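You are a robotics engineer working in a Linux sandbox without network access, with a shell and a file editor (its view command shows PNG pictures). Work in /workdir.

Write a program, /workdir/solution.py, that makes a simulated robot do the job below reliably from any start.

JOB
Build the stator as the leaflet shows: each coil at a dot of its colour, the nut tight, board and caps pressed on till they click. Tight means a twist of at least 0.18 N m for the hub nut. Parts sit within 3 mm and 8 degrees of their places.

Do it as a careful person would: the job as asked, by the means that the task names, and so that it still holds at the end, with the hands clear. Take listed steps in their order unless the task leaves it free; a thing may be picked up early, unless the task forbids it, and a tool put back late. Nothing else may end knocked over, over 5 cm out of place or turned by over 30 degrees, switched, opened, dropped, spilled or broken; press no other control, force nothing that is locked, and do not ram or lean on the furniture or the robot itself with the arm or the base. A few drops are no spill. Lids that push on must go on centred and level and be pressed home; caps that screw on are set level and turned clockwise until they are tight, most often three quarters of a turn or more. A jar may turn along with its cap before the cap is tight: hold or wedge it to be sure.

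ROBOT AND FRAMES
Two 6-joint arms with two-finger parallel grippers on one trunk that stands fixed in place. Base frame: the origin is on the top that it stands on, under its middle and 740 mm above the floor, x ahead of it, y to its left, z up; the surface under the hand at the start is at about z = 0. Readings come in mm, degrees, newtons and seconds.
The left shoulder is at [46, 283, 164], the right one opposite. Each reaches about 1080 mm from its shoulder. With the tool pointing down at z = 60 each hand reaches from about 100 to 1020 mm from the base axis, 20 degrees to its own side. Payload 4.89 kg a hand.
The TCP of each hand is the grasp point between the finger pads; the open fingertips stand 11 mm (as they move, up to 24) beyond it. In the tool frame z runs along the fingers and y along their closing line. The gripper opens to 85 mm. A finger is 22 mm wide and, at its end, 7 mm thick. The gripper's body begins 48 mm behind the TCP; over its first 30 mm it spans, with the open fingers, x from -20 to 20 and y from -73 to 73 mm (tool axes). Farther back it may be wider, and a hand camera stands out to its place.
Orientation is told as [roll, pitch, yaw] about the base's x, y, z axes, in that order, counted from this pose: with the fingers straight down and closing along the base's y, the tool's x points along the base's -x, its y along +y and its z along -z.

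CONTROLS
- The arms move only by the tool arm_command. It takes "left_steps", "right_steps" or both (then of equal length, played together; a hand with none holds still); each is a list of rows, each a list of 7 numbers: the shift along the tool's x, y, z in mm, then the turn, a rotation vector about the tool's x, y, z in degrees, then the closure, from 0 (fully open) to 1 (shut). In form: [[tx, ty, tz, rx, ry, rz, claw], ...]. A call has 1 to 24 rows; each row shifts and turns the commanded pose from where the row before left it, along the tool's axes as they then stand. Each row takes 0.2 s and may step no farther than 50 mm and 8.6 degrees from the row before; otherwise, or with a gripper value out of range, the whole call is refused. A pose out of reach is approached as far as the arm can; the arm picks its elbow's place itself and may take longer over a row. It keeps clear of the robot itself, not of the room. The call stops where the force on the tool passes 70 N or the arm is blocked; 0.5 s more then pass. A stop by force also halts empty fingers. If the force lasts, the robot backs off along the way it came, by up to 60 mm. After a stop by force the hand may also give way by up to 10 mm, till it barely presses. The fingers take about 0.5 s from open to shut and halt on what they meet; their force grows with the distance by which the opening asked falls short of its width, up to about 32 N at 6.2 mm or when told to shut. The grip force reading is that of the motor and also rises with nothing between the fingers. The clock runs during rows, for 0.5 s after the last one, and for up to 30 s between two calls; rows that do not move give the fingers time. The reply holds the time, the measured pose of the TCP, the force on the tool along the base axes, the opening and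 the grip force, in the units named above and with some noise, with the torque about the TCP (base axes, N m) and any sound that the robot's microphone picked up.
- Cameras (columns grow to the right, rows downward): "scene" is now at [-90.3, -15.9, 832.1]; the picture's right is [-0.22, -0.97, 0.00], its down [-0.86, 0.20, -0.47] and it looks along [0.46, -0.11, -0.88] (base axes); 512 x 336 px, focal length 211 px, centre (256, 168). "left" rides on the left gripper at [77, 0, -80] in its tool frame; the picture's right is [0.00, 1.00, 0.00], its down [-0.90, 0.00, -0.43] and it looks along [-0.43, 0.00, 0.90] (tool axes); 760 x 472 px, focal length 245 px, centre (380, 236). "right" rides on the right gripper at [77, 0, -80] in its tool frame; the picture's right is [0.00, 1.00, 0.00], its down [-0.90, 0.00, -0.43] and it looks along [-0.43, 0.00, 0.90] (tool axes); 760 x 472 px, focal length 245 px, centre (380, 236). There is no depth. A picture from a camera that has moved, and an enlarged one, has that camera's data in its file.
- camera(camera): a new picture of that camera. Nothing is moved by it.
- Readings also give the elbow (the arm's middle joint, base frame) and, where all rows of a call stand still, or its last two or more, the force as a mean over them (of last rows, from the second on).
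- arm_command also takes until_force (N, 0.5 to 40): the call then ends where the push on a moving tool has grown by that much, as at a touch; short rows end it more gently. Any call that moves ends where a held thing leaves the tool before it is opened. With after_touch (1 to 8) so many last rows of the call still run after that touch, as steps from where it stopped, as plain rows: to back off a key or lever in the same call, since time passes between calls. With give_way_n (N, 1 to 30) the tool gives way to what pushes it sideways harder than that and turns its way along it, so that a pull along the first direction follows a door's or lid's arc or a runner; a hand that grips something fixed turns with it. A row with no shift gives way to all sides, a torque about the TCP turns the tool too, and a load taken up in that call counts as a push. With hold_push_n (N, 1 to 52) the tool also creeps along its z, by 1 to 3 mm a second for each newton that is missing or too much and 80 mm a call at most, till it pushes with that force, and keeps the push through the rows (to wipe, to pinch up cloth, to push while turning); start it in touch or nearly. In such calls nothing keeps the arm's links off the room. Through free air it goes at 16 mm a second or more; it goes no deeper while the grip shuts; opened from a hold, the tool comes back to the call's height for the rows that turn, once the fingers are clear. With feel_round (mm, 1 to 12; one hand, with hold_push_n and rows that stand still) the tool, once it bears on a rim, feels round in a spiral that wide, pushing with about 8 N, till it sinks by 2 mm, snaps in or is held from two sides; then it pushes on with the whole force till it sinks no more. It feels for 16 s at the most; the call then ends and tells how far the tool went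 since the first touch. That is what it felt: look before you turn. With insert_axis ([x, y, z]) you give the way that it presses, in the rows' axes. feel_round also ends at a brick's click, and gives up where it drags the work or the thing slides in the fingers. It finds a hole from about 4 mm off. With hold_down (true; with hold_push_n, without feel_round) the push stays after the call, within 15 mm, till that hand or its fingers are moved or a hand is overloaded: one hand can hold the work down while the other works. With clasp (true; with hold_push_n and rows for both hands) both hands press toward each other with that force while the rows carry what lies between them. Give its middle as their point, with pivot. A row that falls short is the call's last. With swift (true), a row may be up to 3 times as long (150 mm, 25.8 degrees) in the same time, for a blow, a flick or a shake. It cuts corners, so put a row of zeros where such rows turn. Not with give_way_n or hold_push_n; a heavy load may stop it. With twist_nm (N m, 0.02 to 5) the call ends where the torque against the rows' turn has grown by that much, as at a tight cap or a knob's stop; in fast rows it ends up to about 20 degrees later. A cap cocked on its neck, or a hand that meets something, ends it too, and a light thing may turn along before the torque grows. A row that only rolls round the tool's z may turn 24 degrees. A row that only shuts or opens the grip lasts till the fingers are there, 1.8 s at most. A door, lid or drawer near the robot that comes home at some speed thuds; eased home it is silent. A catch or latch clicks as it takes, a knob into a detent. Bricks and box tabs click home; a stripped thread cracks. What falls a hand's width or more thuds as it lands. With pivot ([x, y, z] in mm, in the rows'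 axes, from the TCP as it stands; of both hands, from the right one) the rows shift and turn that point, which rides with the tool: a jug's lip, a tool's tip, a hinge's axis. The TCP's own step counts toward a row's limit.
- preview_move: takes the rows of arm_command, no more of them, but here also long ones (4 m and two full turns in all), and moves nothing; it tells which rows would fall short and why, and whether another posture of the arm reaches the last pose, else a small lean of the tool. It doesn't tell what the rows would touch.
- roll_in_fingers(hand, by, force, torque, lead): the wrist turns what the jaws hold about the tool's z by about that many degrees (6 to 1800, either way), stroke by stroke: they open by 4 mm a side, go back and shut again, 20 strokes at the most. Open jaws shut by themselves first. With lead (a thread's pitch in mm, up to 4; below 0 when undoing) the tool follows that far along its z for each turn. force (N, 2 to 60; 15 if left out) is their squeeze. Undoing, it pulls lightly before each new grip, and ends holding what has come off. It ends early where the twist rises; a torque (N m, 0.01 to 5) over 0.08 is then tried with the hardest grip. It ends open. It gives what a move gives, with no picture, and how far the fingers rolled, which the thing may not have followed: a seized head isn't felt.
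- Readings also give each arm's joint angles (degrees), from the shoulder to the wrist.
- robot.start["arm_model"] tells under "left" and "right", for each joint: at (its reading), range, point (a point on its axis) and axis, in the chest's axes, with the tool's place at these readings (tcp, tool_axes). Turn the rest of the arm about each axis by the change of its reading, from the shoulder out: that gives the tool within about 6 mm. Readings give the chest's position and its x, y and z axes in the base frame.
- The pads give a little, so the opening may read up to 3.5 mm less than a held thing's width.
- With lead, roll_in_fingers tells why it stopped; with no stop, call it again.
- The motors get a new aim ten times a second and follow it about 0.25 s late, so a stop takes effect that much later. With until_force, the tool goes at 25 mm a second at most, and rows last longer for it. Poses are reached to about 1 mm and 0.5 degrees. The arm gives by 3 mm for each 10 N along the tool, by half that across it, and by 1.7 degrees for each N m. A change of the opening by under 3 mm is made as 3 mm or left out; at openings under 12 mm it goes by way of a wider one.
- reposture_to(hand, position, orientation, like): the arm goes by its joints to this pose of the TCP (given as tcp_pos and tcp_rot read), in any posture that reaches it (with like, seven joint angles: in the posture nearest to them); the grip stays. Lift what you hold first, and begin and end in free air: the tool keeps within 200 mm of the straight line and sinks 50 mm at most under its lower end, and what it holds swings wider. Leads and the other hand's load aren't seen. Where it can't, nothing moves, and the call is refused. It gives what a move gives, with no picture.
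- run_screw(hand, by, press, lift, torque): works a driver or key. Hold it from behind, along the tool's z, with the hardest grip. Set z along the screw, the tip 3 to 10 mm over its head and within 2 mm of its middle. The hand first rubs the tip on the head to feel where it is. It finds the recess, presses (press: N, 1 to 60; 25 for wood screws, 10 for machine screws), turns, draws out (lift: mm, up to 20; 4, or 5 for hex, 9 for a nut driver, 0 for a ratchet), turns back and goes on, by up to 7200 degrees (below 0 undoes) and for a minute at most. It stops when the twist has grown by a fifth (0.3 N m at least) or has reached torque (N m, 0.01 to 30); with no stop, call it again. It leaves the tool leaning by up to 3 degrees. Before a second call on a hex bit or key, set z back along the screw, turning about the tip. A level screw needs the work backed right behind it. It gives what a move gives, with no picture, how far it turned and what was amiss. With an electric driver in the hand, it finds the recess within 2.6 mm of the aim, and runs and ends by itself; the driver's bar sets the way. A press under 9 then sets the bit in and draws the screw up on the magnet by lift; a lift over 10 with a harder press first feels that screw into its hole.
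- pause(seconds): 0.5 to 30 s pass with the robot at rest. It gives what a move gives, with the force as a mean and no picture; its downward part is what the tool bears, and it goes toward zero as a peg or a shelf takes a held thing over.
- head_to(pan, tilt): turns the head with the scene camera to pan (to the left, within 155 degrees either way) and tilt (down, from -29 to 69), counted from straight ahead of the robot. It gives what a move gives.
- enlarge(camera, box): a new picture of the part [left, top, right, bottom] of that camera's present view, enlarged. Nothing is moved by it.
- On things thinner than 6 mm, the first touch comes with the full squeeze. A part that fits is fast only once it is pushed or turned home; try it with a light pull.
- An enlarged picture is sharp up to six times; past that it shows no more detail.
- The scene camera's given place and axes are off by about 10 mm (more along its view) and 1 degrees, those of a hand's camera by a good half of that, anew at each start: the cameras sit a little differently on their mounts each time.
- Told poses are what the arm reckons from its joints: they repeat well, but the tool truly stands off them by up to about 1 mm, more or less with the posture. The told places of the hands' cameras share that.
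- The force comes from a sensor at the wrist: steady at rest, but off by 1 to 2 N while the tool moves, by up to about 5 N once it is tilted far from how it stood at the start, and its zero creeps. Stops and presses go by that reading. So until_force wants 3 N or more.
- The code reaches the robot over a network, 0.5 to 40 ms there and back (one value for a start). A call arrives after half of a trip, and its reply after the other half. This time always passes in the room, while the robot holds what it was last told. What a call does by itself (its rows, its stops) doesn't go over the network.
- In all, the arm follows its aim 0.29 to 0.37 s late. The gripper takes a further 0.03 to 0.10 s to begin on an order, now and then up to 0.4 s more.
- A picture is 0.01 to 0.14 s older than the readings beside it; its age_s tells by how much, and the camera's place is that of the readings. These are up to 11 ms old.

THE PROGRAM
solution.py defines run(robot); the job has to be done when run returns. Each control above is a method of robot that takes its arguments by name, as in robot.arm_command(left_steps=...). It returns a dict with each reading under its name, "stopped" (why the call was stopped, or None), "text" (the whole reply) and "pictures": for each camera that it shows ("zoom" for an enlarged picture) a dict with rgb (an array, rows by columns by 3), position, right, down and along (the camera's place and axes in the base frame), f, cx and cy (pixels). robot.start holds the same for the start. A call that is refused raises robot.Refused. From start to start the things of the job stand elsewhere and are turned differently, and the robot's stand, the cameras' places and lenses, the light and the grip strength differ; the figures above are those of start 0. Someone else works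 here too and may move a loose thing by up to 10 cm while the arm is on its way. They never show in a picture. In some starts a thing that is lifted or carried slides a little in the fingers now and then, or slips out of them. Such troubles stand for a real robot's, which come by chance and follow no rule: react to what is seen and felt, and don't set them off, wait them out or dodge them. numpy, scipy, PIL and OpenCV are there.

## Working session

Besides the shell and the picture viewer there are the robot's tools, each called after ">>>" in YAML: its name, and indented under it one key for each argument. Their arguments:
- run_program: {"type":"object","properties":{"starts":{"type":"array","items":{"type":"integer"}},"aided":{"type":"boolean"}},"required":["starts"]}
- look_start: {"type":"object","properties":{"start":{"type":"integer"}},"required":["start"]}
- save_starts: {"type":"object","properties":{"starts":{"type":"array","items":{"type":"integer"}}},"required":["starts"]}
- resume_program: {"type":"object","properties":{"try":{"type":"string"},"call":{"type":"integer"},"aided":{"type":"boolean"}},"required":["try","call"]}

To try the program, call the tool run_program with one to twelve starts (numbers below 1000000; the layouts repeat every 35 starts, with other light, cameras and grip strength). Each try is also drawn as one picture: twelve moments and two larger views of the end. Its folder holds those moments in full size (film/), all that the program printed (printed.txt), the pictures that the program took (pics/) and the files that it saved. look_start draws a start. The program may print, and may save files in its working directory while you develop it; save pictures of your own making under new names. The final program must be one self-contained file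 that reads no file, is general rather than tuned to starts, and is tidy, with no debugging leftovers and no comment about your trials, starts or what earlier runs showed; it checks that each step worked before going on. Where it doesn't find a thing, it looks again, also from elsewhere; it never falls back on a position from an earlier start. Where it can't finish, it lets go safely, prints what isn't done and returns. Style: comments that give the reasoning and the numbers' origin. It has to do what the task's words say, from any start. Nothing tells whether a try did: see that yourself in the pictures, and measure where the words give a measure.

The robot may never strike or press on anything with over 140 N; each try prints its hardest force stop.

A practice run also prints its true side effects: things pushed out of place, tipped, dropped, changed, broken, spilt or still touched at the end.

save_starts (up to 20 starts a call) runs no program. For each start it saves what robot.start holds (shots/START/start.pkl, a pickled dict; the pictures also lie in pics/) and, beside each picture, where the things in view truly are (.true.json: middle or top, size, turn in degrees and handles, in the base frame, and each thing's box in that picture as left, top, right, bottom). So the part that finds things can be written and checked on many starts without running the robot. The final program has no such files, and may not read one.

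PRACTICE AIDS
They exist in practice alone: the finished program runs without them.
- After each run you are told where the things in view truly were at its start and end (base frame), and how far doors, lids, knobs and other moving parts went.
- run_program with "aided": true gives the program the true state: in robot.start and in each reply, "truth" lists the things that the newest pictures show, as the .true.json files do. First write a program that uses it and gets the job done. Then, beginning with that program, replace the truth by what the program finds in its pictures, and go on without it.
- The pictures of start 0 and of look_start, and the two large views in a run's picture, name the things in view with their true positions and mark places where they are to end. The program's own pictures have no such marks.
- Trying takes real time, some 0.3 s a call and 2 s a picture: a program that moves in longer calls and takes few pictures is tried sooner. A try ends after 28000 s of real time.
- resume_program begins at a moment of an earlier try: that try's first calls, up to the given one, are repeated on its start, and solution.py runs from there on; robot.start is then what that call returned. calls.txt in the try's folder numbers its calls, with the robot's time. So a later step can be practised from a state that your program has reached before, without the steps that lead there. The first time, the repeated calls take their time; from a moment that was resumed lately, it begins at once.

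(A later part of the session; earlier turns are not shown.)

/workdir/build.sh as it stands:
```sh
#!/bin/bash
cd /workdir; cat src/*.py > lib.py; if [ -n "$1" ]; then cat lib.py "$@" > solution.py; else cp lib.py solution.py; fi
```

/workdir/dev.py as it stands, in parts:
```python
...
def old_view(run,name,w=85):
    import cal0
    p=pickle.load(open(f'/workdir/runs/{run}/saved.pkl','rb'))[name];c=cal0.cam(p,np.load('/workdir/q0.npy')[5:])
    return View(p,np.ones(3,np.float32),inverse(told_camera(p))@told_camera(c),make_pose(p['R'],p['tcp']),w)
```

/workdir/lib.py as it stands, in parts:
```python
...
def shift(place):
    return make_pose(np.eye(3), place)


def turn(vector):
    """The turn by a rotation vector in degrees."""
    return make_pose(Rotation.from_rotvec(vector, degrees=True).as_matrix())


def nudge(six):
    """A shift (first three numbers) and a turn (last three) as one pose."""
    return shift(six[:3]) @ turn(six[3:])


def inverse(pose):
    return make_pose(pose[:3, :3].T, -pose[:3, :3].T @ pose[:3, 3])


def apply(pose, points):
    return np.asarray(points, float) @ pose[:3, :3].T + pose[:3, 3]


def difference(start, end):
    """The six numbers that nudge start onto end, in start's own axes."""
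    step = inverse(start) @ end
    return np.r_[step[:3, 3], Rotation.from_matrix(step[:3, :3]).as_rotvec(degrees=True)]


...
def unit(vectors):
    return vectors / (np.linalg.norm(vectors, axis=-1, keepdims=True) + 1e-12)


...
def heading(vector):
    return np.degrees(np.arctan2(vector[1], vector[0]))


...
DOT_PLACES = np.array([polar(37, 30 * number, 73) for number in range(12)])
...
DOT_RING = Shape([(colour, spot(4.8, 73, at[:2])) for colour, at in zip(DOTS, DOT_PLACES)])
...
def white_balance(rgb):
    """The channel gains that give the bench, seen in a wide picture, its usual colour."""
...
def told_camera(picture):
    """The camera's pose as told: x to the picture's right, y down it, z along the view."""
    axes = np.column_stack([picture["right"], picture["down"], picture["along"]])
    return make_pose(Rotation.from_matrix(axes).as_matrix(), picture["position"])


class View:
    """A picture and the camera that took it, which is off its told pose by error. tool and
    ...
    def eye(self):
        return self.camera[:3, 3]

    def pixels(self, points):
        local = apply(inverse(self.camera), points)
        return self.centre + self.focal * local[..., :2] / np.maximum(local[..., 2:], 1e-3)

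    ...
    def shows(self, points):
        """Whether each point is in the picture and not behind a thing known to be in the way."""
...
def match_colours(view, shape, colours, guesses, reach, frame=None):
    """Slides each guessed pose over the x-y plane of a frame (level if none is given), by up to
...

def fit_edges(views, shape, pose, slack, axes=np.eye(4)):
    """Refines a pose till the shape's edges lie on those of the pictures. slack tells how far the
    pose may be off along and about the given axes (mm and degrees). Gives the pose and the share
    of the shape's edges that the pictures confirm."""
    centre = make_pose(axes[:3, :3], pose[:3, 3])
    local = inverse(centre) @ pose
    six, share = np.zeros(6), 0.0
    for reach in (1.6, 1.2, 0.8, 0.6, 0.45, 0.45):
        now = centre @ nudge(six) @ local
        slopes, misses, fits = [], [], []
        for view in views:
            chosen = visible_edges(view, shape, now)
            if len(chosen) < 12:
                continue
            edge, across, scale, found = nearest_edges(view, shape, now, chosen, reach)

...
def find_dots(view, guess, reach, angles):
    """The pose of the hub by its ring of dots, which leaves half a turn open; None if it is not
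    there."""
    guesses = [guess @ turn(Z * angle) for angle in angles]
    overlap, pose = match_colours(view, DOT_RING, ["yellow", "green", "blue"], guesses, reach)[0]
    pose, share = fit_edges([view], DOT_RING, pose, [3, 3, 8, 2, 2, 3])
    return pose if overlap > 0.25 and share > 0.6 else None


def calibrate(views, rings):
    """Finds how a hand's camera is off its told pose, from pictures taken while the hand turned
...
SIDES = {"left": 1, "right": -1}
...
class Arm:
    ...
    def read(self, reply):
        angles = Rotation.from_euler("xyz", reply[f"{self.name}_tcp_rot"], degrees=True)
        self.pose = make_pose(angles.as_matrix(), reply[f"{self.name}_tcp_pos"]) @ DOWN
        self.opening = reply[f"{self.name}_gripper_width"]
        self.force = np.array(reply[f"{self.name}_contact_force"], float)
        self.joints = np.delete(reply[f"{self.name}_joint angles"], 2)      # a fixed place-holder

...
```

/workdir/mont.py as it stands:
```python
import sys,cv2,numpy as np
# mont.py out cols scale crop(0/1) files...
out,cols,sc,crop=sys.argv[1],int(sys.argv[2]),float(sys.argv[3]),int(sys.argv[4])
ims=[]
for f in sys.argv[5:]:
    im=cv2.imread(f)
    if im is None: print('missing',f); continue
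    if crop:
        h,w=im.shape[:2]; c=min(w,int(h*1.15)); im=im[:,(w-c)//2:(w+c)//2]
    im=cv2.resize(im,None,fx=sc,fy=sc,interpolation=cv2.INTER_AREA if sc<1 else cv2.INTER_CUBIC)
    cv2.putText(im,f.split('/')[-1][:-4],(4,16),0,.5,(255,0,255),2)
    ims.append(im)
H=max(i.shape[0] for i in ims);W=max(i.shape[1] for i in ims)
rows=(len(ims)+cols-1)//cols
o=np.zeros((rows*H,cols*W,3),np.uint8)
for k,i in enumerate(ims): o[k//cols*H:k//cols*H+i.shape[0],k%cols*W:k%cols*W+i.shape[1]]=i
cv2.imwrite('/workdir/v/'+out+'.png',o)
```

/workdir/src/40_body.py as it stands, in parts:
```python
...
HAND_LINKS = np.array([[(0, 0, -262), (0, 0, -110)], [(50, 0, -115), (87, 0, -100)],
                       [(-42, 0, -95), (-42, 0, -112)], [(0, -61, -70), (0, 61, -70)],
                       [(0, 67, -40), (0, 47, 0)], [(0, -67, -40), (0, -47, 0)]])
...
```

>>> run_program:
  starts: [1,10,14,32,18,34]
  aided: true

```text
start 1: the program crashed; ended at 86 s after 34 calls; force stops 0; side effects: none; picture: runs/016_start1/film.png
truly, at the start (base frame, mm): yellow coil segment middle [316.0, -373.0, 28.0], turned 11.0 degrees; yellow coil segment middle [215.0, 147.0, 28.0], turned -14.0 degrees; green coil segment middle [227.0, -324.0, 28.0], turned 14.0 degrees; green coil segment middle [305.0, 194.0, 28.0], turned -18.0 degrees; blue coil segment middle [282.0, -238.0, 28.0], turned 17.0 degrees; blue coil segment middle [252.0, 282.0, 28.0], turned -15.0 degrees; yellow coil segment middle [210.0, -256.0, 28.0], turned 13.0 degrees; yellow coil segment middle [324.0, 262.0, 28.0], turned -19.0 degrees; green coil segment middle [244.0, -392.0, 28.0], turned 16.0 degrees; green coil segment middle [286.0, 127.0, 28.0], turned -16.0 degrees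; blue coil segment middle [299.0, -306.0, 28.0], turned 12.0 degrees; blue coil segment middle [234.0, 214.0, 28.0], turned -13.0 degrees; terminal plate middle [47.0, -255.0, 7.0], turned 17.0 degrees; brass spacer middle [-91.0, 210.0, 6.0], turned 157.0 degrees; hall board middle [-53.0, -377.0, 7.0], turned 53.0 degrees; hub nut middle [41.0, 289.0, 6.0], turned -12.0 degrees
truly, at the end (base frame, mm): yellow coil segment middle [316.0, -373.0, 28.0], turned 11.0 degrees; yellow coil segment middle [215.0, 147.0, 28.0], turned -14.0 degrees; green coil segment middle [227.0, -324.0, 28.0], turned 14.0 degrees; green coil segment middle [305.0, 194.0, 28.0], turned -18.0 degrees; blue coil segment middle [282.0, -238.0, 28.0], turned 17.0 degrees; blue coil segment middle [252.0, 282.0, 28.0], turned -15.0 degrees; yellow coil segment middle [210.0, -256.0, 28.0], turned 13.0 degrees; yellow coil segment middle [324.0, 262.0, 28.0], turned -19.0 degrees; green coil segment middle [244.0, -392.0, 28.0], turned 16.0 degrees; green coil segment middle [286.0, 127.0, 28.0], turned -16.0 degrees; blue coil segment middle [299.0, -306.0, 28.0], turned 12.0 degrees; blue coil segment middle [234.0, 214.0, 28.0], turned -13.0 degrees; terminal plate middle [47.0, -255.0, 7.0], turned 17.0 degrees; brass spacer middle [-91.0, 210.0, 6.0], turned 157.0 degrees; hall board middle [-53.0, -377.0, 7.0], turned 53.0 degrees; yellow terminal cap middle [34.0, 227.0, 7.0], turned -99.0 degrees
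left [-1.39 -4.   -5.49  0.01  0.23  0.25] [149.93 -59.88] -179.48213216043007 0.1295100992767981
Traceback (most recent call last):
  File "solution.py", line 1165, in run
    wide=w.set_up();print('t',time.time()-t)
  File "solution.py", line 1132, in set_up
    more = self.calibrate_camera(arm)
  File "solution.py", line 1115, in calibrate_camera
    raise Trouble(f"the {arm.name} camera does not show the hub's dots")
<run_path>.Trouble: the right camera does not show the hub's dots

start 10: the program ran to its end; ended at 156 s after 61 calls; force stops 0; side effects: none; picture: runs/016_start10/film.png
truly, at the start (base frame, mm): yellow coil segment middle [281.0, -283.0, 28.0], turned 10.0 degrees; yellow coil segment middle [278.0, 189.0, 28.0], turned 33.0 degrees; green coil segment middle [193.0, -232.0, 28.0], turned 13.0 degrees; green coil segment middle [305.0, 287.0, 28.0], turned 29.0 degrees; blue coil segment middle [250.0, -147.0, 28.0], turned 16.0 degrees; blue coil segment middle [205.0, 308.0, 28.0], turned 32.0 degrees; yellow coil segment middle [178.0, -163.0, 28.0], turned 12.0 degrees; yellow coil segment middle [268.0, 347.0, 28.0], turned 28.0 degrees; green coil segment middle [209.0, -300.0, 28.0], turned 15.0 degrees; green coil segment middle [341.0, 227.0, 28.0], turned 31.0 degrees; blue coil segment middle [265.0, -215.0, 28.0], turned 11.0 degrees; blue coil segment middle [242.0, 249.0, 28.0], turned 34.0 degrees; terminal plate middle [16.0, -147.0, 7.0], turned -11.0 degrees; hall board middle [-53.0, -253.0, 7.0], turned -110.0 degrees; stator hub middle [150.0, 40.0, 63.0], turned 0.0 degrees; segment tray middle [232.0, -223.0, 9.0], turned 103.0 degrees
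truly, at the end (base frame, mm): yellow coil segment middle [281.0, -283.0, 28.0], turned 10.0 degrees; yellow coil segment middle [278.0, 189.0, 28.0], turned 33.0 degrees; green coil segment middle [193.0, -232.0, 28.0], turned 13.0 degrees; green coil segment middle [305.0, 287.0, 28.0], turned 29.0 degrees; blue coil segment middle [250.0, -147.0, 28.0], turned 16.0 degrees; blue coil segment middle [205.0, 308.0, 28.0], turned 32.0 degrees; yellow coil segment middle [178.0, -163.0, 28.0], turned 12.0 degrees; yellow coil segment middle [268.0, 347.0, 28.0], turned 28.0 degrees; green coil segment middle [209.0, -300.0, 28.0], turned 15.0 degrees; green coil segment middle [341.0, 227.0, 28.0], turned 31.0 degrees; blue coil segment middle [265.0, -215.0, 28.0], turned 11.0 degrees; blue coil segment middle [242.0, 249.0, 28.0], turned 34.0 degrees; terminal plate middle [16.0, -147.0, 7.0], turned -11.0 degrees; brass spacer middle [-18.0, 305.0, 6.0], turned -43.0 degrees; hall board middle [-53.0, -253.0, 7.0], turned -110.0 degrees; yellow terminal cap middle [118.0, 254.0, 7.0], turned -108.0 degrees
left [-2.49 -2.97  6.   -0.04  0.28 -0.36] [150.46  40.38] -179.8080064161082 0.15857442877288636
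right [ 9.21 -0.57 -8.85  0.07  0.1  -0.11] [150.22  40.58] 179.86562545273 0.10208531872677931
leaflet [-79.14  90.98] -179.60000000000002 0.6051077544689178 key -0.13437454727000211
t 57.43687963485718
t 101.34647250175476 10

start 14: the program crashed; ended at 40 s after 17 calls; force stops 0; side effects: none; picture: runs/016_start14/film.png
truly, at the start (base frame, mm): yellow coil segment middle [270.0, -292.0, 28.0], turned -28.0 degrees; yellow coil segment middle [298.0, 178.0, 28.0], turned 21.0 degrees; green coil segment middle [233.0, -197.0, 28.0], turned -25.0 degrees; green coil segment middle [344.0, 268.0, 28.0], turned 17.0 degrees; blue coil segment middle [330.0, -166.0, 28.0], turned -22.0 degrees; blue coil segment middle [251.0, 310.0, 28.0], turned 20.0 degrees; yellow coil segment middle [263.0, -134.0, 28.0], turned -26.0 degrees; yellow coil segment middle [321.0, 334.0, 28.0], turned 16.0 degrees; green coil segment middle [203.0, -260.0, 28.0], turned -23.0 degrees; green coil segment middle [368.0, 202.0, 28.0], turned 19.0 degrees; blue coil segment middle [300.0, -229.0, 28.0], turned -27.0 degrees; blue coil segment middle [275.0, 244.0, 28.0], turned 22.0 degrees; terminal plate middle [44.0, -154.0, 7.0], turned 11.0 degrees; hall board middle [84.0, -300.0, 7.0], turned 61.0 degrees
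truly, at the end (base frame, mm): yellow coil segment middle [270.0, -292.0, 28.0], turned -28.0 degrees; yellow coil segment middle [298.0, 178.0, 28.0], turned 21.0 degrees; green coil segment middle [233.0, -197.0, 28.0], turned -25.0 degrees; green coil segment middle [344.0, 268.0, 28.0], turned 17.0 degrees; blue coil segment middle [330.0, -166.0, 28.0], turned -22.0 degrees; blue coil segment middle [251.0, 310.0, 28.0], turned 20.0 degrees; yellow coil segment middle [263.0, -134.0, 28.0], turned -26.0 degrees; yellow coil segment middle [321.0, 334.0, 28.0], turned 16.0 degrees; green coil segment middle [203.0, -260.0, 28.0], turned -23.0 degrees; green coil segment middle [368.0, 202.0, 28.0], turned 19.0 degrees; blue coil segment middle [300.0, -229.0, 28.0], turned -27.0 degrees; blue coil segment middle [275.0, 244.0, 28.0], turned 22.0 degrees; terminal plate middle [44.0, -154.0, 7.0], turned 11.0 degrees; brass spacer middle [-58.0, 316.0, 6.0], turned 106.0 degrees; hall board middle [84.0, -300.0, 7.0], turned 61.0 degrees; yellow terminal cap middle [156.0, 281.0, 7.0], turned -25.0 degrees
Traceback (most recent call last):
  File "solution.py", line 1165, in run
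    wide=w.set_up();print('t',time.time()-t)
  File "solution.py", line 1132, in set_up
    more = self.calibrate_camera(arm)
  File "solution.py", line 1115, in calibrate_camera
    raise Trouble(f"the {arm.name} camera does not show the hub's dots")
<run_path>.Trouble: the left camera does not show the hub's dots

start 32: the program ran to its end; ended at 152 s after 59 calls; force stops 0; side effects: none; picture: runs/016_start32/film.png
truly, at the start (base frame, mm): yellow coil segment middle [335.0, -281.0, 28.0], turned -19.0 degrees; yellow coil segment middle [269.0, 219.0, 28.0], turned 14.0 degrees; green coil segment middle [283.0, -193.0, 28.0], turned -16.0 degrees; green coil segment middle [327.0, 302.0, 28.0], turned 10.0 degrees; blue coil segment middle [374.0, -147.0, 28.0], turned -13.0 degrees; blue coil segment middle [240.0, 356.0, 28.0], turned 13.0 degrees; yellow coil segment middle [303.0, -126.0, 28.0], turned -17.0 degrees; yellow coil segment middle [313.0, 371.0, 28.0], turned 9.0 degrees; green coil segment middle [264.0, -260.0, 28.0], turned -14.0 degrees; green coil segment middle [342.0, 234.0, 28.0], turned 12.0 degrees; blue coil segment middle [354.0, -214.0, 28.0], turned -18.0 degrees; blue coil segment middle [255.0, 287.0, 28.0], turned 15.0 degrees; terminal plate middle [28.0, -154.0, 7.0], turned 93.0 degrees; brass spacer middle [151.0, 377.0, 6.0], turned 124.0 degrees; hall board middle [-58.0, -320.0, 7.0], turned 175.0 degrees; yellow terminal cap middle [150.0, 218.0, 7.0], turned 152.0 degrees
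truly, at the end (base frame, mm): yellow coil segment middle [335.0, -281.0, 28.0], turned -19.0 degrees; yellow coil segment middle [269.0, 219.0, 28.0], turned 14.0 degrees; green coil segment middle [283.0, -193.0, 28.0], turned -16.0 degrees; green coil segment middle [327.0, 302.0, 28.0], turned 10.0 degrees; blue coil segment middle [374.0, -147.0, 28.0], turned -13.0 degrees; blue coil segment middle [240.0, 356.0, 28.0], turned 13.0 degrees; yellow coil segment middle [303.0, -126.0, 28.0], turned -17.0 degrees; yellow coil segment middle [313.0, 371.0, 28.0], turned 9.0 degrees; green coil segment middle [264.0, -260.0, 28.0], turned -14.0 degrees; green coil segment middle [342.0, 234.0, 28.0], turned 12.0 degrees; blue coil segment middle [354.0, -214.0, 28.0], turned -18.0 degrees; blue coil segment middle [255.0, 287.0, 28.0], turned 15.0 degrees; terminal plate middle [28.0, -154.0, 7.0], turned 93.0 degrees; brass spacer middle [151.0, 377.0, 6.0], turned 124.0 degrees; hall board middle [-58.0, -320.0, 7.0], turned 175.0 degrees; yellow terminal cap middle [150.0, 218.0, 7.0], turned 152.0 degrees
left [ 1.23 -4.36 -5.27 -0.01  0.53 -0.01] [149.98  40.07] 179.6887642509337 0.11641462133205724
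right [ 3.26  7.59  5.37  0.32 -0.36  0.07] [150.65  40.89] 179.69665282937797 0.1368152947596983
leaflet [-66.73 -22.57] 178.8 0.606013685464859 key -0.30334717062205
t 59.003101110458374
t 99.37312602996826 10

start 18: the program ran to its end; ended at 153 s after 59 calls; force stops 0; side effects: none; picture: runs/016_start18/film.png
truly, at the start (base frame, mm): yellow coil segment middle [263.0, 299.0, 28.0], turned 146.0 degrees; yellow coil segment middle [314.0, -213.0, 28.0], turned -173.0 degrees; green coil segment middle [291.0, 201.0, 28.0], turned 149.0 degrees; green coil segment middle [247.0, -289.0, 28.0], turned -177.0 degrees; blue coil segment middle [191.0, 180.0, 28.0], turned 152.0 degrees; blue coil segment middle [327.0, -352.0, 28.0], turned -174.0 degrees; yellow coil segment middle [255.0, 141.0, 28.0], turned 148.0 degrees; yellow coil segment middle [253.0, -359.0, 28.0], turned -178.0 degrees; green coil segment middle [327.0, 261.0, 28.0], turned 151.0 degrees; green coil segment middle [240.0, -220.0, 28.0], turned -175.0 degrees; blue coil segment middle [227.0, 239.0, 28.0], turned 147.0 degrees; blue coil segment middle [320.0, -282.0, 28.0], turned -172.0 degrees; terminal plate middle [469.0, 221.0, 7.0], turned -92.0 degrees; brass spacer middle [329.0, -472.0, 6.0], turned 107.0 degrees; hall board middle [473.0, 328.0, 7.0], turned -93.0 degrees; yellow terminal cap middle [464.0, -341.0, 7.0], turned 111.0 degrees
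truly, at the end (base frame, mm): yellow coil segment middle [263.0, 299.0, 28.0], turned 146.0 degrees; yellow coil segment middle [314.0, -213.0, 28.0], turned -173.0 degrees; green coil segment middle [291.0, 201.0, 28.0], turned 149.0 degrees; green coil segment middle [247.0, -289.0, 28.0], turned -177.0 degrees; blue coil segment middle [191.0, 180.0, 28.0], turned 152.0 degrees; blue coil segment middle [327.0, -352.0, 28.0], turned -174.0 degrees; yellow coil segment middle [255.0, 141.0, 28.0], turned 148.0 degrees; yellow coil segment middle [253.0, -359.0, 28.0], turned -178.0 degrees; green coil segment middle [327.0, 261.0, 28.0], turned 151.0 degrees; green coil segment middle [240.0, -220.0, 28.0], turned -175.0 degrees; blue coil segment middle [227.0, 239.0, 28.0], turned 147.0 degrees; blue coil segment middle [320.0, -282.0, 28.0], turned -172.0 degrees; terminal plate middle [469.0, 221.0, 7.0], turned -92.0 degrees; brass spacer middle [329.0, -472.0, 6.0], turned 107.0 degrees; hall board middle [473.0, 328.0, 7.0], turned -93.0 degrees; yellow terminal cap middle [464.0, -341.0, 7.0], turned 111.0 degrees
right [ 4.63  7.96 -4.28 -0.17  0.31  0.06] [350.24 -39.93] 179.63633595787906 0.10113099956124932
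left [ 5.36 -2.59 -2.8  -0.39 -0.25 -0.3 ] [350.33 -39.83] -179.75939890624716 0.15368703671469042
leaflet [569.03  50.45] -5.000000000000008 0.7111914753913879 key -179.75939890624716
t 55.14485764503479
t 94.73671507835388 10

start 34: the program crashed; ended at 136 s after 53 calls; force stops 0; side effects: none; picture: runs/016_start34/film.png
truly, at the start (base frame, mm): yellow coil segment middle [247.0, 209.0, 28.0], turned 175.0 degrees; yellow coil segment middle [350.0, -354.0, 28.0], turned 161.0 degrees; green coil segment middle [319.0, 137.0, 28.0], turned 178.0 degrees; green coil segment middle [255.0, -392.0, 28.0], turned 157.0 degrees; blue coil segment middle [242.0, 70.0, 28.0], turned -179.0 degrees; yellow coil segment middle [316.0, 67.0, 28.0], turned 177.0 degrees; green coil segment middle [321.0, 207.0, 28.0], turned 180.0 degrees; green coil segment middle [281.0, -327.0, 28.0], turned 159.0 degrees; blue coil segment middle [245.0, 139.0, 28.0], turned 176.0 degrees; blue coil segment middle [324.0, -419.0, 28.0], turned 162.0 degrees; terminal plate middle [470.0, 29.0, 7.0], turned -170.0 degrees; brass spacer middle [471.0, -358.0, 6.0], turned 112.0 degrees; hall board middle [415.0, 128.0, 7.0], turned 56.0 degrees; yellow terminal cap middle [470.0, -543.0, 7.0], turned -26.0 degrees; green terminal cap middle [447.0, -280.0, 11.0], turned -105.0 degrees; blue terminal cap middle [482.0, -418.0, 7.0], turned -141.0 degrees
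truly, at the end (base frame, mm): yellow coil segment middle [247.0, 209.0, 28.0], turned 175.0 degrees; yellow coil segment middle [350.0, -354.0, 28.0], turned 161.0 degrees; green coil segment middle [319.0, 137.0, 28.0], turned 178.0 degrees; green coil segment middle [255.0, -392.0, 28.0], turned 157.0 degrees; blue coil segment middle [242.0, 70.0, 28.0], turned -179.0 degrees; blue coil segment middle [299.0, -484.0, 28.0], turned 160.0 degrees; yellow coil segment middle [316.0, 67.0, 28.0], turned 177.0 degrees; yellow coil segment middle [230.0, -458.0, 28.0], turned 156.0 degrees; green coil segment middle [321.0, 207.0, 28.0], turned 180.0 degrees; green coil segment middle [281.0, -327.0, 28.0], turned 159.0 degrees; blue coil segment middle [245.0, 139.0, 28.0], turned 176.0 degrees; blue coil segment middle [324.0, -419.0, 28.0], turned 162.0 degrees; terminal plate middle [470.0, 29.0, 7.0], turned -170.0 degrees; brass spacer middle [471.0, -358.0, 6.0], turned 112.0 degrees; hall board middle [415.0, 128.0, 7.0], turned 56.0 degrees; yellow terminal cap middle [470.0, -543.0, 7.0], turned -26.0 degrees
right [-3.69 -3.48 -4.71 -0.14  0.05  0.18] [ 350.59 -140.68] 179.7872639866202 0.1796004587064217
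left [ -2.91  -8.86 -12.7   -0.49   0.36   0.18] [ 350.74 -140.37] 179.45815340935985 0.10003864368320349
leaflet [ 563.04 -160.6 ] -0.6000000000000277 0.7165918350219727 key 179.45815340935985
t 57.52148103713989
Traceback (most recent call last):
  File "solution.py", line 1166, in run
    views=w.survey_views();print('t',time.time()-t,len(views))
  File "solution.py", line 1150, in survey_views
    views.append(self.go_and_look(apply(self.leaflet, [x, y, 0]), 440, 400, skip=skip)[1])
                 ~~~~~~~~~~~~~~~~^^^^^^^^^^^^^^^^^^^^^^^^^^^^^^^^^^^^^^^^^^^^^^^^^^^^^
  File "solution.py", line 1072, in go_and_look
    for arm, pose in self.viewpoints(target, distance, arms or self.arms)[skip:skip + 3]:
                     ~~~~~~~~~~~~~~~^^^^^^^^^^^^^^^^^^^^^^^^^^^^^^^^^^^^^
  File "solution.py", line 1060, in viewpoints
    for (lean, _), pose, cost in zip(stances, poses, self.effort(arm, poses, space)):
                                                     ~~~~~~~~~~~^^^^^^^^^^^^^^^^^^^
  File "solution.py", line 1047, in effort
    room = space.column_clearance(poses)
  File "solution.py", line 805, in column_clearance
    room = np.minimum(room, self.clearance(backward(self.side, raised)))
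                            ~~~~~~~~~~~~~~^^^^^^^^^^^^^^^^^^^^^^^^^^^^^
  File "solution.py", line 786, in clearance
    links = forward(self.side, joints[reached])[1]
            ~~~~~~~^^^^^^^^^^^^^^^^^^^^^^^^^^^^
  File "solution.py", line 642, in forward
    hand = carry(poses, HAND_LINKS.reshape(-1, 3)).reshape(len(x), -1, 2, 3)
ValueError: cannot reshape array of size 0 into shape (0,newaxis,2,3)
```

```bash
cd /workdir && ls runs/016_start14/pics runs/016_start1/pics | tr '\n' ' '; cat runs/016_start14/pics/003_zoom.json 2>/dev/null | head -c 600; python mont.py a 4 0.5 0 runs/016_start14/pics/*zoom.png $(ls runs/016_start1/pics/*zoom.png | tail -6)
```

```text
runs/016_start1/pics: 000_left.json 000_left.png 000_right.json 000_right.png 000_scene.json 000_scene.png 005_zoom.json 005_zoom.png 009_zoom.json 009_zoom.png 012_zoom.json 012_zoom.png 013_left.json 013_left.png 015_zoom.json 015_zoom.png 018_zoom.json 018_zoom.png 019_left.json 019_left.png 021_zoom.json 021_zoom.png 032_zoom.json 032_zoom.png 035_zoom.json 035_zoom.png 036_right.json 036_right.png 038_zoom.json 038_zoom.png 041_zoom.json 041_zoom.png 042_right.json 042_right.png 044_zoom.json 044_zoom.png  runs/016_start14/pics: 000_left.json 000_left.png 000_right.json 000_right.png 000_scene.json 000_scene.png 006_zoom.json 006_zoom.png 010_zoom.json 010_zoom.png 013_zoom.json 013_zoom.png 014_left.json 014_left.png 016_zoom.json 016_zoom.png 019_zoom.json 019_zoom.png 020_left.json 020_left.png 022_zoom.json 022_zoom.png 
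```

View /workdir/v/a.png

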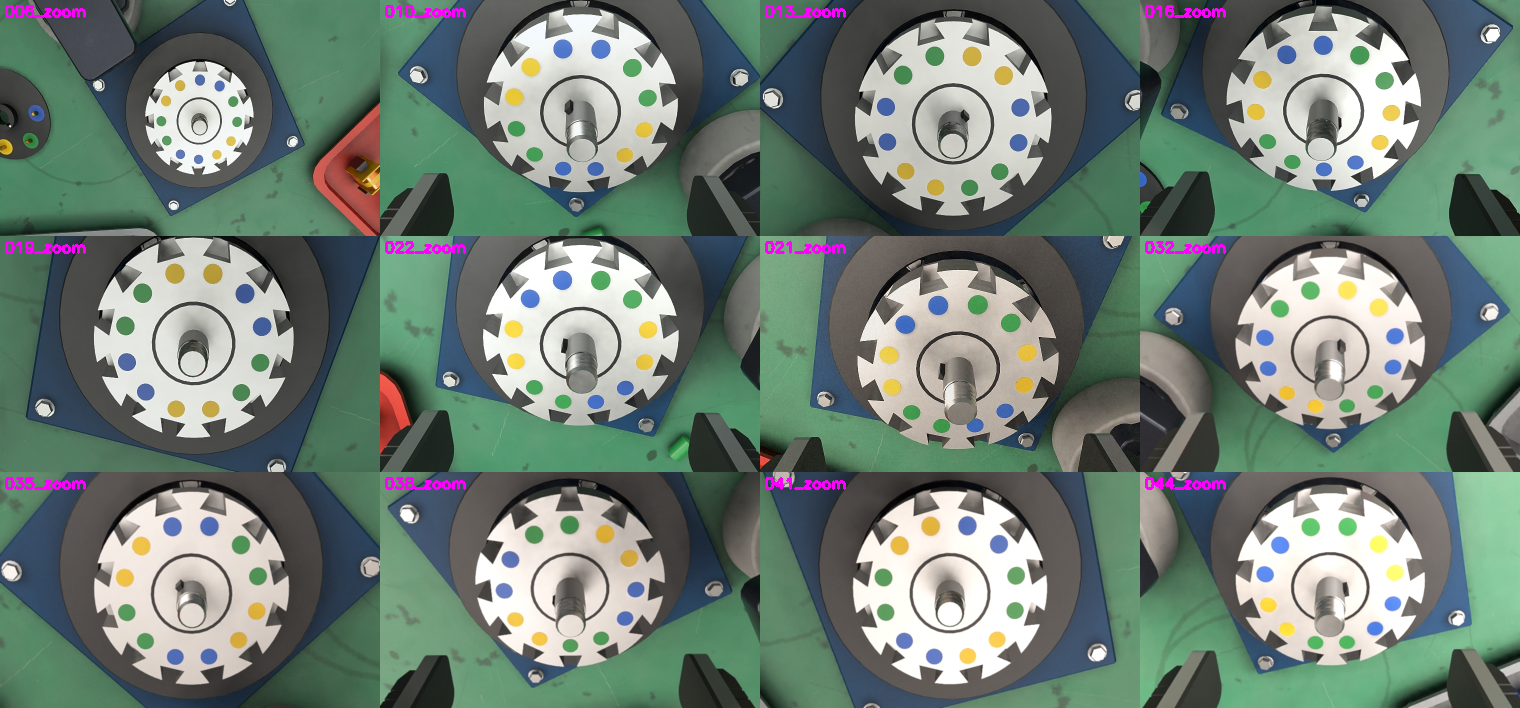

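```bash
cd /workdir && cat runs/016_start14/pics/010_zoom.json | head -c 500; echo; cat >> dev.py <<'EOF'
def load_pic(path):
    j=json.load(open(path[:-4]+'.json'));p={k:np.array(v) if isinstance(v,list) else v for k,v in j.items()}
    p['rgb']=cv2.imread(path)[:,:,::-1].copy();return p
MOUNT=shift([76,0,-79.7])@turn([0,-25.5,0])@turn(Z*90)
def unpack(d): return View(d['picture'],d['gains'],d['error'],d['tool'],d['opening'])
EOF
python - <<'EOF'
p='/workdir/src/40_body.py';s=open(p).read()
s=s.replace(".reshape(len(x), -1, 2, 3)",".reshape(len(x), *HAND_LINKS.shape)")
open(p,'w').write(s)
EOF
```

```text
{"position": [207.5, -10.3, 234.0], "right": [-0.7067, -0.7075, 0.0001], "down": [-0.6385, 0.6378, 0.4307], "along": [-0.3048, 0.3043, -0.9025], "f": 696.4, "cx": 380.0, "cy": 241.7, "age_s": 0.047}
```

```bash
cd /workdir && python - <<'EOF'
p='/workdir/src/30_view.py';s=open(p).read()
s=s.replace('''def fit_edges(views, shape, pose, slack, axes=np.eye(4)):
    """Refines a pose till the shape's edges lie on those of the pictures. slack tells how far the
    pose may be off along and about the given axes (mm and degrees). Gives the pose and the share
    of the shape's edges that the pictures confirm."""''','''def fit_edges(views, shape, pose, slack, axes=np.eye(4), widest=1.6):
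    """Refines a pose till the shape's edges lie on those of the pictures, which are sought up to
    widest mm away. slack tells how far the pose may be off along and about the given axes (mm and
    degrees). Gives the pose and the share of the shape's edges that the pictures confirm."""''')
s=s.replace("for reach in (1.6, 1.2, 0.8, 0.6, 0.45, 0.45):","for reach in np.r_[np.geomspace(widest, 0.45, 6), 0.45]:")
open(p,'w').write(s)
p='/workdir/src/35_fixtures.py';s=open(p).read()
s=s.replace('''    guesses = [guess @ turn(Z * angle) for angle in angles]
    overlap, pose = match_colours(view, DOT_RING, ["yellow", "green", "blue"], guesses, reach)[0]
    pose, share = fit_edges([view], DOT_RING, pose, [3, 3, 8, 2, 2, 3])
''','''    def best(guesses):
        return match_colours(view, DOT_RING, ["yellow", "green", "blue"], guesses, reach)[0]

    pose = best([guess @ turn(Z * angle) for angle in angles])[1]
    # Till the camera is calibrated, the ring may seem up to 20 mm nearer or farther than it is.
    sight = unit(view.eye - apply(pose, 73 * Z))
    overlap, pose = max((best([shift(sight * step) @ pose]) for step in range(-24, 25, 8)),
                        key=lambda found: found[0])
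    pose, share = fit_edges([view], DOT_RING, pose, [6, 6, 12, 3, 3, 3], widest=2.5)
''')
open(p,'w').write(s)
EOF
./build.sh; cat > t2.py <<'EOF'
from dev import *
import lib
def cal(run,nums,hub,name):
    vs=[];rs=[]
    g=white_balance(load_pic(f'runs/{run}/pics/000_{name}.png')['rgb'])
    for n in nums:
        p=load_pic(f'runs/{run}/pics/{n:03d}_zoom.png');v=View(p,g,np.eye(4),told_camera(p)@inverse(MOUNT),85)
        t=time.time();r=find_dots(v,hub,20,(-3,0,3))
        if r is None: print(n,None);continue
        print(n,difference(hub,r@shift(Z*73))-[0,0,73,0,0,0],round(fit_edges([v],DOT_RING,r,[1]*6)[1],2),round(time.time()-t,2));vs.append(v);rs.append(r)
    e,h,m=calibrate(vs,rs);print(difference(np.eye(4),e),h[:2,3],heading(h[:3,0]),m)
    for v in vs:
        v.camera=v.told@e;r,s=fit_edges([v],DOT_RING,h,[1,1,1,.1,.1,1]);print('   ',difference(h,r),round(s,2))
cal('016_start14',[10,13,16,19,22],shift([150,40,0]),'left')
cal('016_start1',[32,35,38,41,44],shift([150,-60,0]),'right')
cal('016_start1',[9,12,15,18,21],shift([150,-60,0]),'left')
EOF
python t2.py
```

```text
10 [ -2.28   1.21 -12.81  -0.33   0.32  -0.32] 1.0 0.15
13 [  0.38  -3.34 -14.93  -0.33  -0.38  -0.35] 1.0 0.15
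16 [  2.38  -1.51 -13.1    0.2   -0.55  -0.34] 1.0 0.15
19 [  2.34   3.11 -14.67   0.52  -0.01  -0.34] 1.0 0.16
22 [ -1.21   2.24 -12.62  -0.07   0.4   -0.36] 1.0 0.15
[  0.76   2.82 -12.88  -0.14  -0.53  -0.14] [150.35  40.17] -0.42768210179437216 0.10875411222469618
    [-0.1  -0.04  0.24  0.02  0.01  0.03] 1.0
    [-0.14 -0.25 -1.61  0.01 -0.   -0.01] 1.0
    [-0.14  0.07  0.1  -0.03 -0.02 -0.01] 1.0
    [ 0.41  0.01 -1.29  0.    0.   -0.  ] 1.0
    [ 0.08 -0.13  0.44  0.03 -0.01 -0.  ] 1.0
32 [ -6.02  -4.73 -16.96   0.02   0.15   0.45] 0.96 0.15
35 [ -5.29   5.99 -18.97  -0.03   0.07   0.48] 1.0 0.14
38 [  3.94   6.59 -17.04  -0.     0.1    0.46] 1.0 0.14
41 [  6.87  -1.92 -18.87   0.1    0.01   0.48] 1.0 0.15
44 [ -2.64  -6.9  -17.06   0.12   0.04   0.45] 1.0 0.15
[  0.33  -0.35 -18.8   -0.23   0.03  -0.09] [149.73 -59.68] 0.5571039647308501 0.08725523258607648
    [ 0.04 -0.04  0.25 -0.01  0.01  0.01] 1.0
    [-0.21  0.29 -1.26 -0.01 -0.    0.01] 1.0
    [-0.02 -0.17  0.21  0.01 -0.   -0.02] 1.0
    [ 0.26  0.01 -1.31  0.    0.01  0.  ] 1.0
    [ 0.06  0.1   0.14 -0.01  0.   -0.01] 1.0
9 [-4.93  3.74 -2.96  0.46 -0.02  0.65] 1.0 0.16
12 [-4.79 -4.3  -5.46  0.07  0.47  0.62] 1.0 0.16
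15 [ 3.35 -4.69 -3.19 -0.44  0.12  0.63] 1.0 0.15
18 [ 6.27  1.67 -5.23 -0.25 -0.37  0.64] 1.0 0.16
21 [-2.1   5.66 -3.16  0.46 -0.29  0.62] 0.98 0.15
[-1.39 -4.   -5.49  0.01  0.23  0.24] [149.93 -59.88] 0.5184363625727407 0.1303392685680868
    [-0.12 -0.14  0.42  0.03  0.02  0.03] 1.0
    [-0.27 -0.23 -1.8   0.   -0.   -0.02] 1.0
    [-0.11  0.07  0.21 -0.02 -0.01 -0.02] 1.0
    [ 0.43  0.13 -1.53 -0.    0.01  0.01] 1.0
    [ 0.19 -0.1   0.24  0.04  0.    0.01] 0.98
```

```bash
cd /workdir && python cal0.py | grep -v '^[0-6] ' | cut -c1-200; cat > t2.py <<'EOF'
from dev import *
import lib,os
def cal(run,name,hub):
    g=white_balance(load_pic(f'runs/{run}/pics/000_{name}.png')['rgb'])
    fs=sorted(glob.glob(f'runs/{run}/pics/*.png'));wide=[i for i,f in enumerate(fs) if f.endswith(name+'.png') and '000_' not in f][:2]
    if len(wide)<2: return
    vs=[];rs=[]
    for i in (wide[0]-2,wide[0]-1,wide[1]-2,wide[1]-1,wide[1]+1):
        p=load_pic(fs[i]);v=View(p,g,np.eye(4),told_camera(p)@inverse(MOUNT),85)
        r=find_dots(v,hub,20,(-3,0,3));vs.append(v);rs.append(r)
    seen=[v.pixels(apply(r,DOT_PLACES)) for v,r in zip(vs,rs)]
    for mode in 'rf':
        def res(u):
            d=apply(hub@nudge(u[6:12]),DOT_PLACES*[1+u[12]/100*(mode=='r')]*2+[0] if 0 else DOT_PLACES*np.array([1+u[12]/100*(mode=='r')]*2+[1]));o=[]
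            for v,px in zip(vs,seen):
                l=apply(inverse(v.told@nudge(u[:6])),d);o.append(l[:,:2]-(px-v.centre)/v.focal/(1+u[12]/100*(mode=='f'))*l[:,2:])
            return np.r_[np.ravel(o)/.3,u/np.array([20,20,20,2,2,2,20,20,.1,.1,.1,5,10])]
        r=least_squares(res,np.zeros(13));print(run,name,mode,r.x[:6],r.x[6:8],r.x[11:],round(np.abs(r.fun[:-13]).mean()*.3,3))
for run,h in (('015_start0',(350,-140)),('016_start1',(150,-60)),('016_start10',(150,40)),('016_start32',(150,40)),('016_start18',(350,-40)),('016_start34',(350,-140))):
    for n in SIDES: cal(run,n,shift([*h,0]))
EOF
python t2.py
```

```text
[ 3.49858e+02 -1.39938e+02  7.31200e+01  1.89000e-01  3.70990e+01
 -2.48000e-01  2.95200e+00 -7.16100e+00  2.79000e-01 -3.91000e-01
 -2.86000e-01] 0.3725544407989217
[0.07 0.06 0.23 0.44 0.42 0.66 0.37 2.16 0.11 0.2  0.43]
[ 3.49876e+02 -1.39936e+02  7.31270e+01  1.67000e-01  3.72140e+01
 -2.27000e-01  2.95300e+00 -7.13000e+00  2.77000e-01 -4.88000e-01
 -2.66000e-01 -4.41000e-01] 0.36809445600392027
[0.08 0.06 0.23 0.44 0.45 0.66 0.37 2.16 0.11 0.24 0.43 0.59]
015_start0 left r [-1.89 -3.27  2.28 -0.    0.55 -1.23] [-0.28  0.14] [ 1.45 -1.48] 0.058
015_start0 left f [-1.82 -4.51  2.91 -0.39  0.53 -1.19] [-0.28  0.14] [ 1.41 -1.71] 0.072
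015_start0 right r [ 2.27  2.45 -3.45 -0.24 -0.03 -0.55] [-0.51  0.17] [ 0.39 -1.36] 0.099
015_start0 right f [ 2.36  1.31 -2.77 -0.61 -0.06 -0.51] [-0.51  0.17] [ 0.34 -1.66] 0.102
016_start1 left r [-0.03 -3.24 -2.46  0.23 -0.18  1.11] [0.08 0.14] [-0.44 -1.53] 0.08
016_start1 left f [-0.17 -4.54 -1.81 -0.15 -0.13  1.03] [-0.02  0.24] [-0.35 -1.74] 0.094
016_start1 right r [ -0.43   0.32 -16.08  -0.03   0.26  -0.57] [-0.25  0.3 ] [ 1.09 -1.28] 0.06
016_start1 right f [ -0.61  -0.84 -15.41  -0.37   0.31  -0.66] [-0.3   0.27] [ 1.2  -1.53] 0.064
016_start10 left r [-6.63 -2.14  8.53  0.16  1.65 -3.25] [0.57 0.29] [ 3.39 -1.29] 0.119
016_start10 left f [-6.77 -3.23  9.35 -0.19  1.69 -3.3 ] [0.54 0.28] [ 3.46 -1.64] 0.118
016_start10 right r [ 8.62  0.02 -6.19  0.26  0.24 -0.37] [0.27 0.59] [ 0.16 -1.31] 0.077
016_start10 right f [ 8.72 -1.14 -5.42 -0.09  0.24 -0.36] [0.22 0.57] [ 0.14 -1.63] 0.082
016_start32 left r [-1.58 -3.75 -3.    0.18  1.37 -1.81] [-0.22 -0.14] [ 1.68 -1.15] 0.099
016_start32 left f [-1.5  -4.78 -2.28 -0.12  1.36 -1.75] [-0.28 -0.02] [ 1.62 -1.42] 0.102
016_start32 right r [ 5.54  8.15  7.9   0.5  -1.2   1.87] [0.67 0.9 ] [-2.29 -1.27] 0.112
016_start32 right f [ 5.65  7.2   8.34  0.17 -1.23  1.91] [0.67 0.89] [-2.34 -1.48] 0.119
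016_start18 left r [ 4.2  -2.02 -0.29 -0.19  0.09 -0.99] [0.32 0.18] [ 1.   -1.29] 0.124
016_start18 left f [ 4.27 -3.12  0.28 -0.53  0.09 -0.98] [0.33 0.2 ] [ 0.99 -1.5 ] 0.131
016_start18 right r [ 4.73  8.38 -1.84 -0.    0.26  0.2 ] [ 0.2 -0. ] [-0.51 -1.21] 0.082
016_start18 right f [ 4.64  7.43 -1.53 -0.32  0.31  0.1 ] [0.28 0.09] [-0.41 -1.36] 0.087
016_start34 left r [ -2.94  -8.36 -10.4   -0.34   0.38   0.11] [ 0.69 -0.38] [-0.47 -1.13] 0.093
016_start34 left f [-3.18 -9.42 -9.8  -0.63  0.45 -0.01] [ 0.72 -0.36] [-0.33 -1.32] 0.099
016_start34 right r [-2.14 -2.92 -2.3   0.04 -0.41  1.13] [ 0.65 -0.56] [-1.27 -1.23] 0.151
016_start34 right f [-2.22 -4.03 -1.37 -0.29 -0.4   1.1 ] [ 0.57 -0.61] [-1.23 -1.6 ] 0.156
```

```bash
cd /workdir && cat > t2.py <<'EOF'
from dev import *
import lib,os
def cal(run,name,hub):
    g=white_balance(load_pic(f'runs/{run}/pics/000_{name}.png')['rgb'])
    fs=sorted(glob.glob(f'runs/{run}/pics/*.png'));wide=[i for i,f in enumerate(fs) if f.endswith(name+'.png') and '000_' not in f][:2]
    S=pickle.load(open(f'runs/{run}/survey.pkl','rb'))
    vs=[];rs=[]
    for i in (wide[0]-2,wide[0]-1,wide[1]-2,wide[1]-1,wide[1]+1):
        p=load_pic(fs[i]);v=View(p,g,np.eye(4),told_camera(p)@inverse(MOUNT),85)
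        r=find_dots(v,hub,20,(-3,0,3));vs.append(v);rs.append(r)
    seen=[v.pixels(apply(r,DOT_PLACES)) for v,r in zip(vs,rs)]
    for d in S['views']+S['wide']:
        v=unpack(d)
        if np.allclose(d['gains'],g) and v.shows(apply(hub,DOT_PLACES)).all():
            r,s=fit_edges([v],DOT_RING,match_colours(v,DOT_RING,['yellow','green','blue'],[hub],10)[0][1],[5,5,10,1,1,2],widest=2.5)
            if s>.8: vs.append(v);seen.append(v.pixels(apply(r,DOT_PLACES)));print('   extra',(v.eye-hub[:3,3]).round(),round(v.focal),r[:3,3]-hub[:3,3])
    def res(u):
        d=apply(hub@nudge(u[6:12]),DOT_PLACES*np.array([1+u[12]/100]*2+[1]));o=[]
        for v,px in zip(vs,seen):
            l=apply(inverse(v.told@nudge(u[:6])),d);o.append(l[:,:2]-(px-v.centre)/v.focal/(1+u[13]/100)*l[:,2:])
        return np.r_[np.ravel(o)/.3,u/np.array([20,20,20,1,1,1,20,20,.1,.1,.1,5,10,10])]
    r=least_squares(res,np.zeros(14));print(run,name,len(vs),r.x[:6],r.x[6:8],r.x[11:],round(np.abs(r.fun[:-14]).mean()*.3,3))
for run,h in (('015_start0',(350,-140)),('016_start10',(150,40)),('016_start32',(150,40)),('016_start18',(350,-40))):
    for n in SIDES: cal(run,n,shift([*h,0]))
for k in range(7):
    v=old_view('007_start0',f'hub{k}');print(k,fit_edges([v],DOT_RING,shift([349.86,-139.94,0]),[3,3,5,.1,.1,1])[0][:3,3])
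EOF
python t2.py
```

```text
   extra [  53. -169.  436.] 492 [-2.27  1.78 -0.72]
015_start0 left 6 [ 0.32 -2.62  1.43  0.2  -0.15  0.25] [-0.31  0.12] [-0.2  -2.12  1.06] 0.06
015_start0 right 5 [ 2.71  2.44 -3.41 -0.25 -0.18 -0.24] [-0.51  0.16] [ 0.04 -1.34 -0.04] 0.098
016_start10 left 5 [-3.4  -2.67  8.87  0.05  0.59 -1.02] [0.49 0.38] [ 0.92 -0.93 -0.56] 0.123
   extra [ -95. -164.  445.] 503 [ 2.1   2.47 -0.75]
   extra [ 118. -151.  445.] 502 [-1.32  3.95 -3.31]
016_start10 right 7 [ 8.46  0.71 -5.66  0.45  0.26 -0.25] [0.29 0.64] [ 0.05 -1.74  0.22] 0.121
016_start32 left 5 [ 0.59 -3.87 -2.9   0.14  0.72 -0.4 ] [-0.04 -0.02] [ 0.13 -1.03 -0.17] 0.105
   extra [-124. -222.  435.] 486 [ 4.93  3.45 -1.21]
   extra [-113.   75.  434.] 486 [ 1.99 -0.61 -3.14]
   extra [ 47. -50. 383.] 245 [ 0.06  1.47 -1.4 ]
   extra [-65.  20. 383.] 245 [ 1.85  0.89 -1.07]
016_start32 right 9 [ 2.86  8.62  7.63  0.69 -0.21 -0.32] [0.7  0.91] [ 0.11 -1.5   0.33] 0.156
   extra [ 14. -80. 438.] 494 [ 0.1   1.26 -2.82]
016_start18 left 6 [ 5.15 -1.77 -0.42 -0.13 -0.21 -0.36] [0.33 0.16] [ 0.31 -1.49  0.28] 0.108
016_start18 right 5 [ 4.67  8.52 -1.98  0.04  0.27  0.15] [ 0.18 -0.01] [-0.46 -1.37  0.23] 0.082
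0 [ 349.87 -139.89    0.55]
1 [ 349.59 -139.91    0.3 ]
2 [ 349.92 -139.82    0.3 ]
3 [ 349.95 -140.05    0.6 ]
4 [ 349.87 -140.01    0.56]
5 [ 349.84 -139.83    0.56]
6 [ 349.88 -140.12    0.52]
```

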